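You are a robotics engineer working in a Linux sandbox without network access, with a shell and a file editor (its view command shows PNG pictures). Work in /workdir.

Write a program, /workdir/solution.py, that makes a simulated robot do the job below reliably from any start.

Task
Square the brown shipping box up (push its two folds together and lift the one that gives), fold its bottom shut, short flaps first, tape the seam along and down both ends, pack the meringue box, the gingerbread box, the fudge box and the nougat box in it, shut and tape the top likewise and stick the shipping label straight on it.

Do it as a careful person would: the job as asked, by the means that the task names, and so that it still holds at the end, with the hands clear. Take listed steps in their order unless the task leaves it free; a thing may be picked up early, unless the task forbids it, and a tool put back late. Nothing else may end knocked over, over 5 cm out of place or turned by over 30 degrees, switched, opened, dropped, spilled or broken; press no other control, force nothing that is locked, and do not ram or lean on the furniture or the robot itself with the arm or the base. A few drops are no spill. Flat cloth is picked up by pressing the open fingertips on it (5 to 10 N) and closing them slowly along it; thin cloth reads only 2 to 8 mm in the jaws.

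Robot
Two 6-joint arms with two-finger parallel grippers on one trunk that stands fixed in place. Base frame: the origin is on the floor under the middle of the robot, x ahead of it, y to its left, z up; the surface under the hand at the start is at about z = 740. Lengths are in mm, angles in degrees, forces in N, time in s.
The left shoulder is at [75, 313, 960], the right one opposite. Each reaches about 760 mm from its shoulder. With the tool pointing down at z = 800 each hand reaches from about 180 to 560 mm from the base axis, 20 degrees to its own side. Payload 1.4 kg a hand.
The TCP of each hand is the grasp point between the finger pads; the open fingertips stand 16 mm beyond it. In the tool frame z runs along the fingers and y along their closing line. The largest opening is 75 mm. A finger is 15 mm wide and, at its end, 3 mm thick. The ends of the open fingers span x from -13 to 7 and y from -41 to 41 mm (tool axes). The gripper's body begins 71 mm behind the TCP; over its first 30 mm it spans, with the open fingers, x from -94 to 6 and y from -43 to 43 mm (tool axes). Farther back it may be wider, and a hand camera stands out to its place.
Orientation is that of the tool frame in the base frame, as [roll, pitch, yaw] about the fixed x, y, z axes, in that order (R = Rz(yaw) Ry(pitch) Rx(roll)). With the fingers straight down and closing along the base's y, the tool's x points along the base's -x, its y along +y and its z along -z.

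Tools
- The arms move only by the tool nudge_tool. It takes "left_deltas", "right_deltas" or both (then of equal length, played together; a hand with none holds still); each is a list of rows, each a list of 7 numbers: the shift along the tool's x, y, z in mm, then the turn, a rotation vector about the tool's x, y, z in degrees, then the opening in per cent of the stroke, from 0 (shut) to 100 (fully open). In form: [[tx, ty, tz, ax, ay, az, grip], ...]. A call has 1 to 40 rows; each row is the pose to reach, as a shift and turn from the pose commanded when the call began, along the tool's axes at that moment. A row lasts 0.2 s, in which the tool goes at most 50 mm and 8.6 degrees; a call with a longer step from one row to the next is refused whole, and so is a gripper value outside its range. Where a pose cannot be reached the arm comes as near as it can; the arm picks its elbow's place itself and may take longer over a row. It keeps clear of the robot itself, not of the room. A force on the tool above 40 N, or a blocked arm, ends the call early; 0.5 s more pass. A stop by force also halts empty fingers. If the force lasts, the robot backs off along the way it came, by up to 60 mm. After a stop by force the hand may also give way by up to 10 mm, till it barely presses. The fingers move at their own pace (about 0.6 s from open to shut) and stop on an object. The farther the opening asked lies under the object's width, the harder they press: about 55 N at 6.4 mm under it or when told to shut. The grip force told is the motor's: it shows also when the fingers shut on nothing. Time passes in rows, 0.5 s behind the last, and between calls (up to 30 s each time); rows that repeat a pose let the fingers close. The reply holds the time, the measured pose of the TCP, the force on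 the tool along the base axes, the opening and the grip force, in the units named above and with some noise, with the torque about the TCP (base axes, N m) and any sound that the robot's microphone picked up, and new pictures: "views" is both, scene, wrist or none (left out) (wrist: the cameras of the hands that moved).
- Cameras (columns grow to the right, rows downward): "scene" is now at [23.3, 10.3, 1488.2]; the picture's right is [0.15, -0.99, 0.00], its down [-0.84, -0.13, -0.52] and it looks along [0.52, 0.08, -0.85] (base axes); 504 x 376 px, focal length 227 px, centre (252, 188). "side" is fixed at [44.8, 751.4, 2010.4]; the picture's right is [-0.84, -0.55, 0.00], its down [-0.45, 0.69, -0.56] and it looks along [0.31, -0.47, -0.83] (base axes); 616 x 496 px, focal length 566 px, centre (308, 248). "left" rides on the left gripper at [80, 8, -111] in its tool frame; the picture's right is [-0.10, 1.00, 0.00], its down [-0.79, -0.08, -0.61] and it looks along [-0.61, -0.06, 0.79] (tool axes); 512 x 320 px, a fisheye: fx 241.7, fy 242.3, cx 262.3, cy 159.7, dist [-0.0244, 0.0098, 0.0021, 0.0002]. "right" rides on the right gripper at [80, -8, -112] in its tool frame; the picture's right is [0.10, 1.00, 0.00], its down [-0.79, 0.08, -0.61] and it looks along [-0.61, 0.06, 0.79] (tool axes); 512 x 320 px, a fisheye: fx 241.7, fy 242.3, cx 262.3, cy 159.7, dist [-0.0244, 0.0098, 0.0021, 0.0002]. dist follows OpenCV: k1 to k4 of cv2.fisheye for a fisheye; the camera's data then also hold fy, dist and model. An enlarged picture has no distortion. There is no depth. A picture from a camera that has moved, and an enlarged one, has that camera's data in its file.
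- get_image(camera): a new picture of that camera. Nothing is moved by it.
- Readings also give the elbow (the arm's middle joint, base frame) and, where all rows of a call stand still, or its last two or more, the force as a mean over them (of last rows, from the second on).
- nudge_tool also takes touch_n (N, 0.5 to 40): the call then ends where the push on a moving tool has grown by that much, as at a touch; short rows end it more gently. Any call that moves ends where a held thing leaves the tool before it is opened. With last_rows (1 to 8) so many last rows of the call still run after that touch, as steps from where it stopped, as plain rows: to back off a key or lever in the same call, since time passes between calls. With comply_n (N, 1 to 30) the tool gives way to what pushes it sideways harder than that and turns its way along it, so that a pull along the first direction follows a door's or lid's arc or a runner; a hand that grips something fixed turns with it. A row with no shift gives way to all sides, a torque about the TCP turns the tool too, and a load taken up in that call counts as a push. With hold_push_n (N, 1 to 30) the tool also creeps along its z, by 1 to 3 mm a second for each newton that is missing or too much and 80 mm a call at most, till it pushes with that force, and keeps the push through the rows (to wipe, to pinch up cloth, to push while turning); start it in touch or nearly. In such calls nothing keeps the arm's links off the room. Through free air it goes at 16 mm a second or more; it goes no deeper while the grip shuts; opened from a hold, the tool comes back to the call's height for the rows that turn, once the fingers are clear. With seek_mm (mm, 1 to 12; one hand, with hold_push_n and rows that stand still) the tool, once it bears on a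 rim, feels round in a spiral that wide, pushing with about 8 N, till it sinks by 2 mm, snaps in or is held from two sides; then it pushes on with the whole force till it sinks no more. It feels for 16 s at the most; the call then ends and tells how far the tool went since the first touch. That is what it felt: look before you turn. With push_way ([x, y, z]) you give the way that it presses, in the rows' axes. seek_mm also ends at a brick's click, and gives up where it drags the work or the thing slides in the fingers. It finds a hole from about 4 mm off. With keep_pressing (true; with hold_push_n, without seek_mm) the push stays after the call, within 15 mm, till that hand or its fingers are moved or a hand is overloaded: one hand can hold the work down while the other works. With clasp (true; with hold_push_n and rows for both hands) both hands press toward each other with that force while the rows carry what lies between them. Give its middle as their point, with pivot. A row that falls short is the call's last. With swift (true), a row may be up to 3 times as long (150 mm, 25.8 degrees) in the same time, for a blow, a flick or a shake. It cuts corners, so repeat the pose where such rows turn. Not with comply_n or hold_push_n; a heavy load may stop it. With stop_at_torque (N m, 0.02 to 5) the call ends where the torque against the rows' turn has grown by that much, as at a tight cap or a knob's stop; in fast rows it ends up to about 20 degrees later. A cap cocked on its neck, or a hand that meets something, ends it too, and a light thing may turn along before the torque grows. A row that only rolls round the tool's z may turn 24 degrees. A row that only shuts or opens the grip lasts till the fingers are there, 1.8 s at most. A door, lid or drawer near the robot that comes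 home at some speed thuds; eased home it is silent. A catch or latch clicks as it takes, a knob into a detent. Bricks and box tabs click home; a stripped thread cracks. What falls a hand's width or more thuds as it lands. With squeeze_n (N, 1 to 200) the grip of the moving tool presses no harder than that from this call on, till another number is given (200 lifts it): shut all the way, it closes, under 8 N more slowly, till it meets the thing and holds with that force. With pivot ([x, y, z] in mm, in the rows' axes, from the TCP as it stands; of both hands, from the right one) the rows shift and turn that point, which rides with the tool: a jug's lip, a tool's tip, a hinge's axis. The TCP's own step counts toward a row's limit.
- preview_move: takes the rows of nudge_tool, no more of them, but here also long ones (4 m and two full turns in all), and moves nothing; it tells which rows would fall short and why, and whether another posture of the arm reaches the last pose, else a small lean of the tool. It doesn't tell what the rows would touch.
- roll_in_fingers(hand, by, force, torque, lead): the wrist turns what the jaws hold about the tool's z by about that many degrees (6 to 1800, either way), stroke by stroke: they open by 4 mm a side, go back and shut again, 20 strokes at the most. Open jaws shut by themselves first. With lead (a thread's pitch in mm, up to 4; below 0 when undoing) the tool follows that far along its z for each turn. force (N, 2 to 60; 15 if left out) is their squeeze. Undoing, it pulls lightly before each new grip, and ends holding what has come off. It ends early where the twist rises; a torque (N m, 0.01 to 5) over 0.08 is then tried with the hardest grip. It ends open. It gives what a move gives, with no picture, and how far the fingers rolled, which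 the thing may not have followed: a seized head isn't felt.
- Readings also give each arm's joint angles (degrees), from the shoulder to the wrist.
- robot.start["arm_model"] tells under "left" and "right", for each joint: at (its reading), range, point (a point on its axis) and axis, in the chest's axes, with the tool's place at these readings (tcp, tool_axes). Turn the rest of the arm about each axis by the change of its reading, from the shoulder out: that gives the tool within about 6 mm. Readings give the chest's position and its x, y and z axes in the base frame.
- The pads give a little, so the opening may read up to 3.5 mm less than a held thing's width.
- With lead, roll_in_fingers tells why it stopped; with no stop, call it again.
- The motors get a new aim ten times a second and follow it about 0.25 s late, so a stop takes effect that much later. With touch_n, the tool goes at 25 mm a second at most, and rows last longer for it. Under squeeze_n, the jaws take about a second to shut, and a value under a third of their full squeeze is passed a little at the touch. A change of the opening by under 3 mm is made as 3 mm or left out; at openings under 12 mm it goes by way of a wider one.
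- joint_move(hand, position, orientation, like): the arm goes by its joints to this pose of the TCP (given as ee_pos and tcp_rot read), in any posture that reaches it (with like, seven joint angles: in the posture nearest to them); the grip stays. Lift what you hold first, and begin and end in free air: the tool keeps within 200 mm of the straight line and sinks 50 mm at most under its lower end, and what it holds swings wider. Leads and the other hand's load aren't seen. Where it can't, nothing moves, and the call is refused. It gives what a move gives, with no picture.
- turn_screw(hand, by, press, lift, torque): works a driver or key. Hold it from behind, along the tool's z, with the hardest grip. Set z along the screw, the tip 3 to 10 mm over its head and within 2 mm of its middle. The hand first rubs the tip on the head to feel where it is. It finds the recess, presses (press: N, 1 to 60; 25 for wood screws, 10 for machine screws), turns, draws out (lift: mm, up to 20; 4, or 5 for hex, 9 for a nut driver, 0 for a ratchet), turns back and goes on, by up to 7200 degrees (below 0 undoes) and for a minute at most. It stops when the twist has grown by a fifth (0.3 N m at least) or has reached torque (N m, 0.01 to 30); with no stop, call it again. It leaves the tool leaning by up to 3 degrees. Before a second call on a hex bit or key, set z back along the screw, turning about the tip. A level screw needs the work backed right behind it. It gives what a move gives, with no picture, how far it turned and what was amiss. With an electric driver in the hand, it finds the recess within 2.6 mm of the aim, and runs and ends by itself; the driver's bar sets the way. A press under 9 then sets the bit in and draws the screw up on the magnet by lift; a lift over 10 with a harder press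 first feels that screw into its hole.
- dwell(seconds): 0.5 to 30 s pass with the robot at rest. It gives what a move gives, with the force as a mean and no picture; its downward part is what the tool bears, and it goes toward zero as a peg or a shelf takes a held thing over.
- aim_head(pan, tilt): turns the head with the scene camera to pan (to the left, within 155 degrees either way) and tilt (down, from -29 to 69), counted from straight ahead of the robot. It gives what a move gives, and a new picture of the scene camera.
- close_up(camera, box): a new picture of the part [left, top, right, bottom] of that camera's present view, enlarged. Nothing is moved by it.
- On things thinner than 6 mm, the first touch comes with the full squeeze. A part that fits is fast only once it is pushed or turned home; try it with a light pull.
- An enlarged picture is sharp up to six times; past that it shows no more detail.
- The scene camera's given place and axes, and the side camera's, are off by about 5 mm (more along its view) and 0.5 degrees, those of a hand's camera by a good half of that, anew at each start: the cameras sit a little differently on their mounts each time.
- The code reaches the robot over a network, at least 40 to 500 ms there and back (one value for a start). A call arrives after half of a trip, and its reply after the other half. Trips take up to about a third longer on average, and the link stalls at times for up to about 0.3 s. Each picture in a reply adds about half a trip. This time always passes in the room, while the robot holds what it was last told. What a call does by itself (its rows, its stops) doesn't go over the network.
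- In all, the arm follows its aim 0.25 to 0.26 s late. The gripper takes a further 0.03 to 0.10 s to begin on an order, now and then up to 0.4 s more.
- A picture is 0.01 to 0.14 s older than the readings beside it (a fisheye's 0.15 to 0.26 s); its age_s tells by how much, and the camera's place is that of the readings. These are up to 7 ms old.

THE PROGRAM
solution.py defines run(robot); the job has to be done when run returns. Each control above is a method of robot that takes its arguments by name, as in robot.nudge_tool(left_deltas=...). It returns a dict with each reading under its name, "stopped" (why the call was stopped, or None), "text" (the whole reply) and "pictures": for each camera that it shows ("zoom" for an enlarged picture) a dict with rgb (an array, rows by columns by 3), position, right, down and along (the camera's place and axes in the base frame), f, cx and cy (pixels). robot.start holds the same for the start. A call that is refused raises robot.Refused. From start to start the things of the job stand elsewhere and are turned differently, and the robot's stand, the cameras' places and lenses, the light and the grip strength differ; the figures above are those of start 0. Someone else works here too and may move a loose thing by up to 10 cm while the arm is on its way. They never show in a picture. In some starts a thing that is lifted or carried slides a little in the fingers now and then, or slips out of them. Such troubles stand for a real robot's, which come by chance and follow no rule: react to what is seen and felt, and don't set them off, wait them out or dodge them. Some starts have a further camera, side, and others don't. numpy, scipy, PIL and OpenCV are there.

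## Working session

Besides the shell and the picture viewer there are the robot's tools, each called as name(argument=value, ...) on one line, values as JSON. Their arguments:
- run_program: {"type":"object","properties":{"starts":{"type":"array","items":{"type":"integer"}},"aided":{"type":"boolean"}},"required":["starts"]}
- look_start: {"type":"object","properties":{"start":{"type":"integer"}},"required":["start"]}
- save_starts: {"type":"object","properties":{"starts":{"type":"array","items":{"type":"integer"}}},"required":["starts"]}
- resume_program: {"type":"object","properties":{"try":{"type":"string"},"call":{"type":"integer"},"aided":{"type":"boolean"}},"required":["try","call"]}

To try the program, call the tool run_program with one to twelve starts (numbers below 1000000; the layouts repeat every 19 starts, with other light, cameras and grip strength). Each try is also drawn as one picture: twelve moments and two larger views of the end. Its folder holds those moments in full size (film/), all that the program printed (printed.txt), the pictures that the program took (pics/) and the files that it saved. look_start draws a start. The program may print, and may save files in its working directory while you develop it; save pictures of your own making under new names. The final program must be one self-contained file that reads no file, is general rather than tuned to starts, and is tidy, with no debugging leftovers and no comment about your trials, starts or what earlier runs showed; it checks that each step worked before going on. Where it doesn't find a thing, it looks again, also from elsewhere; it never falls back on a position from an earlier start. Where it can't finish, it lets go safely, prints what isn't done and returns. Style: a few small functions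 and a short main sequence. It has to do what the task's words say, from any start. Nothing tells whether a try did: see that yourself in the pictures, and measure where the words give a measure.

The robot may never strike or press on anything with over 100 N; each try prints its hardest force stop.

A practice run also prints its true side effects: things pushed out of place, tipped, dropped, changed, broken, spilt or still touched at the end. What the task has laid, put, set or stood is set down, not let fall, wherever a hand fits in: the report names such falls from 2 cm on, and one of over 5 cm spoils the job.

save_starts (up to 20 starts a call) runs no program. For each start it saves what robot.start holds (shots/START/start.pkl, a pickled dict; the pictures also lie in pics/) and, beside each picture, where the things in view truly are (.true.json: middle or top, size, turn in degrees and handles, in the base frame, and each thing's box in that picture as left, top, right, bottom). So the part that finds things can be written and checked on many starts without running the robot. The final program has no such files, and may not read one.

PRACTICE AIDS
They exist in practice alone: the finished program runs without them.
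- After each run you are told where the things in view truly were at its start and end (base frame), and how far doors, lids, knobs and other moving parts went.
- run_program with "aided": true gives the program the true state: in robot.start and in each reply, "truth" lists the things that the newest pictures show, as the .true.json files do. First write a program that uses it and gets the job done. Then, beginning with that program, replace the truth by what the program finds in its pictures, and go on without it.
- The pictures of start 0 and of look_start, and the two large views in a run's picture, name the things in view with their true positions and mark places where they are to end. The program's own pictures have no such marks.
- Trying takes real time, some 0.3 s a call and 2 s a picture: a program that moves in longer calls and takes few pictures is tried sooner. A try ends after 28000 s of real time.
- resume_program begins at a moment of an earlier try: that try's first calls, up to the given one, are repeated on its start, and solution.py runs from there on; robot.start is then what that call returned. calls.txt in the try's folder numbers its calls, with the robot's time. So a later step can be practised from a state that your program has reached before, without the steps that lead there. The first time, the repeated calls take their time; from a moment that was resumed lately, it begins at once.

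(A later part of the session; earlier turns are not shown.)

```bash
cd /workdir && cat src/f_clasp.py src/g_flaps.py src/j_pack.py
```

```text
# ---------------------------------------------------------------- turning the box

def upend(rig, hold, half, landing, sweep, roll):
    """Clasp the box between shut tips off its middle and lift it, so that it swings round under them.

    hold and landing are frames midway between the tips, which are half apart from them along y;
    sweep is how far the box's corners lie from there, and roll how far it rolls on over the edge that lands first.
    """
    def tips(T, tilt, gap=0):
        return {side: T @ shift(y=way * (half + CARD + 2 + gap)) @ turn(Y, tilt) @ hand((0, 0, 0), -45 * way, 0)
                for side, way in WAYS.items()}

    def carry(T, tilt, force, speed, height=None):
        T = T if height is None else shift(z=TABLE + height - T[2, 3]) @ T
        rig.move(tips(T, tilt), speed, {side: -way * force * T[:3, 1] for side, way in WAYS.items()})

    first = easiest((45, 55, 35, 65), lambda tilt: max(
        rig.trouble(side, [T], rig.around(BOX), 0) for side, T in tips(hold, tilt, 20).items()))
    rig.grip(dict.fromkeys(HANDS, 0))
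    rig.travel({side: shift(z=70) @ T for side, T in tips(hold, first, 35).items()})
    confirm(rig, BOX)
    rig.move(tips(hold, first, 20), 100)
    rig.settle(*HANDS)
    carry(hold, first, 0, 40)
    carry(hold, first, 7, 40)
    dev(rig, "clasp")
    above = landing @ shift(-roll)
    carry(between(hold, above, 0.3), 45, 7, 40, sweep - 25)
    dev(rig, "lift!")
    carry(between(hold, above, 0.6), 45, 7, 25, sweep + 12)
    rig.rest(2)
    carry(above, 72, 6, 40, sweep + 12)
    dev(rig, "turned!")
    carry(between(above, landing, 0.2), 72, 6, 30, sweep - 3)
    carry(landing, 72, 6, 30, sweep - 3 - roll / 3)
    dev(rig, "lower")
    carry(shift(z=-6) @ landing, 72, 5, 30)
    dev(rig, "down")
    carry(shift(z=-3) @ landing, 72, 0, 60)
    rig.move(tips(landing, 72, 25), 60)
    rig.move({side: shift(z=70) @ T for side, T in tips(landing, 60, 60).items()})


def turn_over(rig):
    """Turn the box end over end, from its open flaps onto its taped bottom."""
    seat, _ = find_box(rig, OPEN, SHUT)
    spot, across = station(rig, TAPING[0] - 25, TAPING[1], LID), turn(Z, -90)
    upend(rig, seat @ across @ shift(-25, 0, -37), SHORT, spot @ across @ shift(25, 0, 39), 167, 75)
    rig.remember(BOX, spot @ shift(y=-25), standing(OPEN, SHUT), [box_room()])
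    rig.park()
    find_box(rig, SHUT, OPEN)

# ---------------------------------------------------------------- the flaps

# Pinches of a long flap: its wall, how far left of its middle, and how steep.
FAR, NEAR, UPRIGHT, HOIST = (2, 84, 22), (0, 84, 22), (0, 25, 62), (2, 25, 62)


def pinching(seat, pinch, angle=0, out=0, above=0):
    """The left hand on a long flap that is folded by this angle."""
    wall, along, pitch = pinch
    return seat @ STANDING @ flap_frame(wall, angle) @ hand(((wall - 1) * (along + out), 0, 52 + above), 90 * wall, pitch)


def shut_on_flap(rig):
    rig.grip({"left": 0})
    dev(rig, "pinch %.1f" % rig.opening("left"))
    check(1.2 < rig.opening("left") < 7, "the fingers missed the flap")


def take_flap(rig, seat, pinch, angle):
    rig.grip({"left": 36})
    rig.travel({"left": pinching(seat, pinch, angle, 15, 55)})
    rig.settle("left")
    rig.move({"left": pinching(seat, pinch, angle)}, 50)
    rig.settle("left")
    shut_on_flap(rig)


def bend(rig, seat, pinch, first):
    """Roll a pinched long flap in as far as the arm allows; returns that angle."""
    angle = next((a for a in range(78, 54, -4) if rig.arms["left"].strain(pinching(seat, pinch, a)) < 9), 54)
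    rig.move({"left": [pinching(seat, pinch, a) for a in np.linspace(first, angle, 6)]}, 60, {"left": -5 * Z})
    dev(rig, "bent %d" % angle)
    return angle


def leave_flap(rig, seat, pinch, angle):
    rig.ease({"left": pinching(seat, pinch, angle)})
    rig.grip({"left": 26})
    clear = shift(z=12 + 0.6 * angle) @ pinching(seat, pinch, angle / 2, 22 + 30 * (pinch == HOIST), 30)
    rig.move({"left": [pinching(seat, pinch, angle, 20, 24), clear]}, 100)


def drag(rig, seat, spot, pinch, angle):
    """Drag the box to a spot by its pinched flap, and let go."""
    rig.ease({"left": [shift(z=8) @ pinching(between(seat, spot, t), pinch, angle) for t in np.linspace(0, 1, 5)]}, 50)
    rig.reach({"left": pinching(spot, pinch, angle)}, most=4)
    dev(rig, "moved!")
    leave_flap(rig, spot, pinch, angle)
    rig.remember(BOX, spot, rig.shapes[BOX], [box_room()])
    rig.park()


def stand_up(rig):
    """Tip the squared box up by its upper long flap, and stand it on its other end."""
    def tipped(angle):
        upper_wall = shift(0, SHORT - 2 * SHORT * cos(skew), 2 * SHORT * sin(skew) + CARD)
        return bench @ turn(Y, angle, BRIM * X) @ upper_wall @ shift(z=-SHORT) @ turn(Y, -90)

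    def forked(angle, above=0):
        return frame(pinching(tipped(angle), HOIST, 0, 0, above)[:3, 3], pinching(tipped(30), HOIST)[:3, :3])

    def hanging(t):
        seat, angle = between(tipped(30), spot, t), 30 + 60 * t
        seat[2, 3] = TABLE + (SHORT + CARD) * cos(angle) + BRIM * sin(angle) + 18
        return seat

    skew, bench, _ = search(rig, {0: standing(OPEN, OPEN), **{skew: lying(skew) for skew in (90, 84, 96)}})
    if skew:
        rig.remember(BOX, bench, lying(skew))
        spot = station(rig, *FOLDING, BRIM)
        rig.grip({"left": 50})
        rig.travel({"left": shift(z=50) @ forked(0, 65)})
        confirm(rig, BOX)
        rig.move({"left": forked(0, 55)}, 100)
        rig.settle("left")
        rig.move({"left": [forked(angle) for angle in (0, 10, 20, 30)]}, 60)
        rig.settle("left")
        dev(rig, "tipped")
        shut_on_flap(rig)
        rig.move({"left": [pinching(hanging(t), HOIST) for t in np.linspace(0, 1, 7)]}, 70, {"left": 1.5 * Z})
        dev(rig, "hangs!")
        drag(rig, spot, spot, HOIST, 0)
    find_box(rig, OPEN, OPEN)


def bring_box(rig, place, lower, *uppers):
    """Find the box, and drag it to a station unless it is there; returns its seat and its flaps' angles."""
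    for _ in range(3):
        seat, upper = find_box(rig, lower, *uppers)
        spot, angle = station(rig, *place, seat[2, 3] - TABLE), upper[0]
        if angle > 75 or (np.abs((spot - seat)[:2, 3]) < (18, 28)).all() and apart(seat, spot)[1] < 7:
            return seat, upper
        pinch = NEAR if angle > 25 else UPRIGHT
        take_flap(rig, seat, pinch, angle)
        drag(rig, seat, spot, pinch, angle)
    raise Miss("the box can't be brought to its place")


def fold_short(rig, lower):
    """Fold both short flaps together, so that their pushes cancel, and hold them far in till the creases set."""
    def hands(angle, gap=0):
        return {side: seat @ hand(at(STANDING @ flap_frame(wall, angle), (0, -CARD - gap, 58)), 0, pitch, lean=lean)
                for side, wall, pitch, lean in (("left", 3, 68, -26), ("right", 1, 60, 26))}

    seat, upper = bring_box(rig, FOLDING, lower, OPEN, TUCKED)
    first = max(min(upper[1::2]), 0)
    rig.grip(dict.fromkeys(HANDS, 0))
    rig.travel({side: shift(z=55) @ T for side, T in hands(first, 18).items()})
    confirm(rig, BOX)
    rig.move(hands(first, 18), 100)
    rig.settle(*HANDS)
    rig.move(hands(first), 40)
    angles = [first] + [a for a in (10, 20, 30, 45, 60, 75, 90, 105, 120, 132, 136) if a > first]
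    for before, angle in zip(angles, angles[1:]):
        swivels = {side: turn(way * seat[:3, 0], angle - before) for side, way in WAYS.items()}
        rig.move(hands(angle), 40, {side: at(swivels[side], rig.arms[side].firmer(9)) for side in HANDS})
        if angle in (30, 90, 120): dev(rig, "f%d" % angle)
    rig.rest(15)
    dev(rig, "held!")
    rig.ease(hands(96), 40)
    rig.move({side: frame(way * 60 * seat[:3, 1] + 130 * Z) @ rig.goal(side) for side, way in WAYS.items()})
    rig.park()
    check(min(find_box(rig, lower, OPEN, TUCKED)[1][1::2]) > 68, "the short flaps don't stay in")


def crease_far(rig, seat, angle):
    """Crease the far long flap, while the right hand keeps the short flaps from jamming it."""
    holder = seat @ hand((-22, 0, DEEP - 4), 0, 60)
    rig.travel({"right": shift(z=25) @ holder @ shift(z=-100)})
    confirm(rig, BOX)
    rig.move({"right": shift(z=10) @ holder @ shift(z=-40)})
    rig.settle("right")
    rig.reach({"right": holder})
    take_flap(rig, seat, FAR, angle)
    angle = bend(rig, seat, FAR, angle)
    rig.ease({"right": shift(z=45) @ holder @ shift(z=-60)}, 120)
    rig.move({"left": pinching(seat, FAR, 0.6 * angle)}, 40, {"left": FREE})
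    leave_flap(rig, seat, FAR, 0.6 * angle)
    rig.park()


def crease_near(rig, seat, upper):
    """Crease the near long flap, while the right hand keeps the far one flat; then drag the box to where it is taped."""
    def presser(angle, gap=0):
        return seat @ hand(at(STANDING @ flap_frame(2, angle), (-10, -CARD - gap, 60)), 0, 63)

    take_flap(rig, seat, NEAR, upper[0])
    rig.travel({"right": shift(z=45) @ presser(upper[2])})
    rig.settle("right")
    rig.move({"right": presser(upper[2])}, 40)
    rig.move({"right": [presser(angle) for angle in np.linspace(upper[2], 90, 4)]}, 40, {"right": -7 * Z})
    rig.reach({"right": presser(90)}, {"right": -11 * Z})
    dev(rig, "flat!")
    angle = bend(rig, seat, NEAR, upper[0])
    rig.move({"right": presser(90)}, 40, {"right": -5 * Z})
    rig.ease({"right": [presser(70), presser(52, 5), presser(52, 5) @ shift(z=-80)]})
    dev(rig, "rightoff")
    rig.rest(5)
    drag(rig, seat, station(rig, *TAPING, seat[2, 3] - TABLE), NEAR, 0.6 * angle)


def fold_long(rig, lower):
    seat, upper = bring_box(rig, FOLDING, lower, TUCKED, HALF, CREASED)
    rig.grip({"right": 75})
    if upper[2] < 28:
        crease_far(rig, seat, upper[2])
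        seat, upper = bring_box(rig, FOLDING, lower, TUCKED, HALF)
        check(upper[2] > 28, "the far long flap doesn't stay in")
    crease_near(rig, seat, upper)
    check(min(find_box(rig, lower, HALF, CREASED)[1]) > 28, "the near long flap doesn't stay in")

# ---------------------------------------------------------------- packing

# Each hand packs two things side by side in the half of the box that is farther from it.
BERTHS = (("left", 29), ("left", -29), ("right", 29), ("right", -29))
FLOOR = 2 * CARD - LID                                # the height of the box's floor in its seat


def take_sweet(rig, name, side):
    """Pick a sweet box up by its long sides, with the hand slanting along it."""
    (length, width, height), _ = SWEETS[name]

    def grasp(pitch):
        return hand((length / 2 - 34, 0, max(height - 19, 12)), 0, pitch)

    ways = [(rig.places[name] @ turn(Z, way), pitch) for pitch in (57, 63, 51, 70, 45, 78, 39) for way in (0, 180)]
    place, pitch = easiest(ways, lambda way: rig.trouble(
        side, [shift(z=z) @ way[0] @ grasp(way[1]) for z in (0, 90)], rig.around(name), width + 24))
    rig.grip({side: width + 24})
    rig.travel({side: shift(z=90) @ place @ grasp(pitch)})
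    T = confirm(rig, name, side) @ inv(rig.places[name]) @ place @ grasp(pitch)
    rig.move({side: shift(z=32) @ T})
    rig.settle(side)
    rig.move({side: T}, 50)
    rig.settle(side)
    rig.grip({side: 0}, squeeze=22)
    rig.rest()
    dev(rig, "grip %.1f" % rig.opening(side))
    check(abs(rig.opening(side) - width) < 6, f"the fingers missed the {name}")
    rig.arms[side].hold(name, grasp(pitch), [(x, 0, height / 2, 30) for x in (-28, 0, 28)])
    del rig.rooms[name]
    rig.move({side: shift(z=90) @ T}, 100)


def stow(rig, name, seat, side, row):
    """Set a held sweet box down in its berth; the slanting hand only just fits in."""
    (length, width, _), _ = SWEETS[name]
    base, arm = seat @ turn(Z, -90 * WAYS[side]), rig.arms[side]
    pitch = np.clip(-np.degrees(np.arcsin(arm.grasp[2, 2])), 53, 63)
    ends = at(hand((0, 0, 0), 0, pitch) @ inv(arm.grasp), [(-length / 2, 0, 0), (length / 2, 0, 0)])

    def pose(height, back=0, slant=0):
        T = base @ hand((68 - 1.1 * (pitch - 57) - back, row, height - ends[:, 2].min()), 0, pitch)
        return turn(np.cross(T[:3, 3] - arm.pivots[0], Z) * (1, 1, 0) / 450, slant, T[:3, 3]) @ T

    slant = easiest((0, 5, 10, 15, 20), lambda slant: arm.strain(pose(BRIM + 20, 20, slant)))
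    way = [pose(BRIM + 20, 20, slant), pose(BRIM - 45, 4, slant / 3), pose(BRIM - 110), pose(FLOOR + 12)]
    rig.travel({side: way[0]})
    confirm(rig, BOX)
    for T in way:
        rig.move({side: T}, 60)
        rig.settle(side)
        dev(rig, "in")
    rig.move({side: pose(FLOOR - 2)}, 25)
    rig.rest()
    high = rig.pose(side)[2, 3] - pose(FLOOR)[2, 3]
    dev(rig, "down! %.1f" % high)
    check(abs(rig.opening(side) - width) < 6 and high < 15, f"the {name} didn't get down to the box's floor")
    rig.grip({side: width + 9})
    arm.hold()
    rig.move({side: way[2::-1]}, 80)


def pack(rig, name):
    seat, _ = bring_box(rig, FOLDING, SHUT, OPEN)
    side = next((side for side in HANDS if rig.arms[side].thing == name), None)
    if not side:
        y = find(rig, name)[1, 3]
        side = max(rig.berths, key=lambda berth: WAYS[berth[0]] * y)[0]
        take_sweet(rig, name, side)
    berth = next(berth for berth in rig.berths if berth[0] == side)
    stow(rig, name, seat, *berth)
    rig.berths.remove(berth)
    rig.park()
```

```bash
cd /workdir && cat src/i_tape.py src/k_label.py; cat tools/sub.py
```

```text
# ---------------------------------------------------------------- taping

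# A seam frame lies on the middle of the seam: x toward the end nearer the robot, z up.
END, RIM = LONG + CARD, 12.0     # where the end walls are, and the roller's radius


def hold_shut(rig, seat):
    """Press both long flaps down with the left hand's two fingers."""
    holder = seat @ hand((0, 78, LID), -90, 62)
    aside = frame(-5 * seat[:3, 0])
    rig.grip({"left": 72})
    rig.travel({"left": aside @ shift(z=85) @ holder})
    confirm(rig, BOX)
    rig.settle("left")
    rig.move({"left": aside @ shift(z=45) @ holder}, 40)
    rig.move({"left": shift(z=20) @ holder}, 40, {"left": -10 * Z})
    rig.arms["left"].grip = 64
    rig.move({"left": holder}, 40, {"left": -20 * Z})
    rig.rest()
    height = rig.pose("left")[2, 3] - holder[2, 3]
    dev(rig, "shut! %.1f" % height)
    check(height < 12, "the long flaps don't go down")
    rig.move({"left": rig.pose("left")}, 30, {"left": -20 * Z - 4.5 * seat[:3, 1]})


def hold_down(rig, seat):
    """Press on the taped top with the left hand's tips, so that the box stays while its end is taped."""
    presser = seat @ hand((58, 15, LID + 2), -160, 62, -60)
    rig.grip({"left": 0})
    rig.travel({"left": shift(z=45) @ presser})
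    rig.settle("left")
    rig.move({"left": presser}, 40)
    rig.bear({"left": presser}, {"left": -12 * Z})


def let_go(rig, away):
    rig.ease({"left": [rig.goal("left"), shift(z=30) @ rig.goal("left") @ shift(z=-away)]})
    rig.park("left")


def run_tape(rig, seat, force):
    """Roll the tape up the far end, along the seam and down the near end, and cut it there."""
    seam, arm, wall = seat @ shift(z=LID) @ turn(Z, 90), rig.arms["right"], END + RIM

    def pose(s, z, slope):
        """The hand, with the roller at (s, z) and the handle rising at this slope behind it."""
        return seam @ aim((s, 0, z), Y, (-cos(slope), 0, -sin(slope))) @ frame(-ROLLER) @ arm.grasp

    def roller():
        return at(inv(seam) @ rig.pose("right"), arm.point)

    def note(*a):
        log(np.array(a, float), roller(), "trim", seam[:3, :3].T @ arm.trim, rig.sounds.count("rip"), rig.sounds.count("snap"), "L", at(inv(seam), rig.pose("left")[:3, 3]), *((seam[:3, :3].T @ rig.last[h + "_force"]).round() for h in HANDS))

    def bring(s, z, slope, ahead=0, down=0, within=2):
        rig.reach({"right": pose(s, z, slope)}, {"right": seam[:3, :3] @ (ahead, 0, -down)}, within=within)
        note(s, z, slope, ahead, down)

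    def hover(s, z, slope):
        rig.ease({"right": pose(s, z, slope)}, 40)
        rig.settle("right")
        note(s, z, slope)

    def roll(s, z, slope, ahead=0, down=0):
        press = seam[:3, :3] @ (ahead, 0, -down)
        rig.move({"right": pose(s, z, slope)}, 30, {"right": press + arm.trim})
        note(s, z, slope, ahead, down)
        check(arm.catch_up(press, 6) < 35 and unit(press) @ seam[:3, :3] @ (roller() - (s, 0, z)) < 25,
              "the roller has left its track")

    def land(s):
        """Set the roller on the top, as near to its edge as it stays."""
        for s in (s, s + 10):
            hover(s, RIM + 9, 97)
            bring(s, RIM, 97, 0, 2, within=3)
            bring(s, RIM, 97, 0, 6, within=3)
            if roller()[2] > 0:
                return bring(s, RIM, 97, 0, force, within=3)
            hover(far - 8, 24, 97)
        raise Miss("the roller finds no footing on the top")

    def lean_on(s, z, slope, way):
        """Press the roller on an end wall, harder and harder; returns where it feels the wall."""
        felt = []
        for ahead in (2, 4, 6, force - 2):
            bring(s, z, slope, way * ahead, within=4)
            felt.append(roller()[0] - 1.3 * way * ahead)
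            if abs(felt[-1] - s) > 22:
                dev(rig, "slides!")
                rig.ease({"right": pose(s - 25 * way, z, slope)})
                raise Miss("the box slides away from the roller")
        return felt[-1]

    rig.travel({"right": pose(-wall - 35, 10, 97)})
    hold_shut(rig, seat)
    hover(-wall - 22, -68, 97)
    dev(rig, "before!")
    rig.sounds = ""
    far = lean_on(-wall, -68, 97, 1)
    for z in (-57, -46, -35, -24, -13):
        roll(far, z, 97, force - 2)
    dev(rig, "wall1!")
    check("rip" in rig.sounds, "the tape doesn't take")
    bring(far, -8, 97, 5, within=4)
    bring(far - 1, -6, 97, 0.01, within=4)
    rig.press("left", -14 * Z)
    hover(far - 2, RIM + 9, 97)
    land(far + 31)
    for s in range(-87, 107, 12):
        roll(s, RIM, np.interp(s, (-99, -20, 50, 100), (97, 72, 55, 47)), 0, force)
        if s == -39:
            dev(rig, "mid!")
            let_go(rig, 40)
        if s == 93:
            hold_down(rig, seat)
    bring(106, RIM + 1, 47, 0, 0.01, within=4)
    rig.press("left", -20 * Z + 4.5 * seat[:3, 1])
    hover(wall + 14, RIM + 4, 47)
    hover(wall + 12, -15, 47)
    near = lean_on(wall, -15, 47, -1)
    for z in (-27, -40, -53, -66):
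        roll(near, z, 47, 2 - force)
    dev(rig, "down!")
    for slope in (53, 59):
        bring(near, -66, slope, -6, within=4)
    rig.ease({"right": [pose(wall + 30, -66, 60), pose(wall + 30, 40, 60)]}, 40)
    let_go(rig, 0)


def tape_gaps(rig, seat):
    """How many centimetres of the seam and of the near end show no tape."""
    picture, seam = rig.look(at(seat, 30 * Z), 150), seat @ shift(z=LID) @ turn(Z, 90)
    line = [(s, 0) for s in range(-100, 105, 10)] + [(END, z) for z in (-12, -22, -32)]
    tint = tints(picture, at(seam, [[(s, y, z) for y in (-12, -8, 8, 12, -44, -36, 36, 44)] for s, z in line]))
    orange = tint[..., 0] - tint[..., 1]
    contrast = orange[:, :4].mean(1) - orange[:, 4:].mean(1)
    log("tape", (100 * contrast).round())
    return np.sum(contrast < 0.07)


def tape(rig, lower):
    """Tape the upper end; where that leaves gaps, once more and harder."""
    seat, _ = bring_box(rig, TAPING, lower, CREASED, SHUT)
    for force in (11, 14):
        hold_gun(rig, WIELD)
        run_tape(rig, seat, force)
        rig.park()
        seat, _ = find_box(rig, lower, SHUT)
        if tape_gaps(rig, seat) < 2:
            return
    raise Miss("the tape has gaps")

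# ---------------------------------------------------------------- the label

def take_label(rig, spot):
    """Pinch the label's free end at a slant, in a grasp that also suits its spot, and peel it off the feeder."""
    def way(grasp):
        places = (-40, 35), (-35, -8), (0, -8), (0, 0), (3, 25), (10, 55), (-20, 100)
        return [label @ shift(x, 0, z) @ grasp for x, z in places]

    label = find(rig, LABEL)
    grasps = [hand((-41, 0, 12.5), 0, 30, roll) @ turn(Y, veer) for veer in (0, -15, 15, -30, 30) for roll in (-90, 90)]
    grasp = easiest(grasps, lambda grasp: rig.trouble("left", way(grasp) + [spot @ grasp], rig.around(LABEL, BOX), 42))
    above, before, under, on, *peeling = way(grasp)
    rig.grip({"left": 42})
    rig.travel({"left": above})
    rig.move({"left": before}, 80)
    confirm(rig, LABEL)
    rig.settle("left")
    rig.move({"left": under}, 30)
    rig.settle("left")
    rig.grip({"left": 14})
    rig.move({"left": on}, 30)
    rig.settle("left")
    rig.grip({"left": 0})
    dev(rig, "pinch! %.1f" % rig.opening("left"), label[:3, 3], 110)
    rig.arms["left"].hold(LABEL, grasp, [(x, 0, 0, 38) for x in (-19, 19)])
    rig.move({"left": peeling}, 30)
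    rig.park()
    if label_shows(rig, label, 25)[1] > 0.75:
        rig.arms["left"].hold()
        raise Miss("the label stayed on the feeder")


def label_shows(rig, guess, spread):
    """Where a label lies near a guess, and how well its edges show."""
    T, fit = locate(Edges(rig.look(guess[:3, 3], 110)), SHAPES[LABEL].lines, guess, (spread, spread, 0, 0, 0, 20))
    log("label", (inv(guess) @ T)[:3, 3], round(apart(T, guess)[1], 1), round(fit, 2))
    return T, fit


def lay_label(rig, label):
    """Lay the held label down, far end first, and press it on with the right hand's tips."""
    def held(x, z):
        return label @ shift(x, 0, z) @ grasp

    def dab(x):
        T = label @ hand((x, 0, 0), 60, 60)
        rig.ease({"right": [rig.goal("right"), shift(z=max(T[2, 3] + 16 - rig.goal("right")[2, 3], 0)) @ rig.goal("right")]})
        rig.move({"right": shift(z=14) @ T}, 80)
        rig.settle("right")
        rig.move({"right": T}, 30)
        rig.reach({"right": T}, {"right": -10 * Z})
        dev(rig, "dab", None, 110)

    grasp = rig.arms["left"].grasp
    rig.grip({"right": 0})
    rig.travel({"left": held(22, 100)})
    confirm(rig, BOX)
    for x, z in ((22, 62), (19, 50), (10, 30), (3, 12), (0, 2)):
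        rig.move({"left": held(x, z)}, 30)
        rig.settle("left")
    dev(rig, "laid!", None, 130)
    rig.travel({"right": label @ hand((38, 0, 60), 60, 60)})
    dab(38)
    dab(5)
    rig.grip({"left": 13})
    rig.arms["left"].hold()
    rig.move({"left": [held(-35, 4), held(-50, 70)]}, 30)
    rig.park("left")
    dab(-38)
    rig.ease({"right": [rig.goal("right"), shift(z=40) @ rig.goal("right")]})
    rig.park()


def stick_label(rig):
    """Stick the label on the left half of the top, along the seam."""
    middle_of_half = shift(SHORT / 2, 0, LID) @ turn(Z, -90)
    if rig.arms["left"].thing != LABEL:
        take_label(rig, rig.places[BOX] @ middle_of_half)
    lay_label(rig, find_box(rig, SHUT, SHUT)[0] @ middle_of_half)
    aimed = find_box(rig, SHUT, SHUT)[0] @ middle_of_half
    label, fit = label_shows(rig, aimed, 25)
    check(fit > 0.6 and apart(label, aimed)[1] < 8, "the label doesn't lie straight on the box")
def sub(p,*pairs):
    p='/workdir/'+p;s=open(p).read()
    for a,b in zip(pairs[::2],pairs[1::2]):
        assert a in s,(p,a)
        s=s.replace(a,b)
    open(p,'w').write(s)
```

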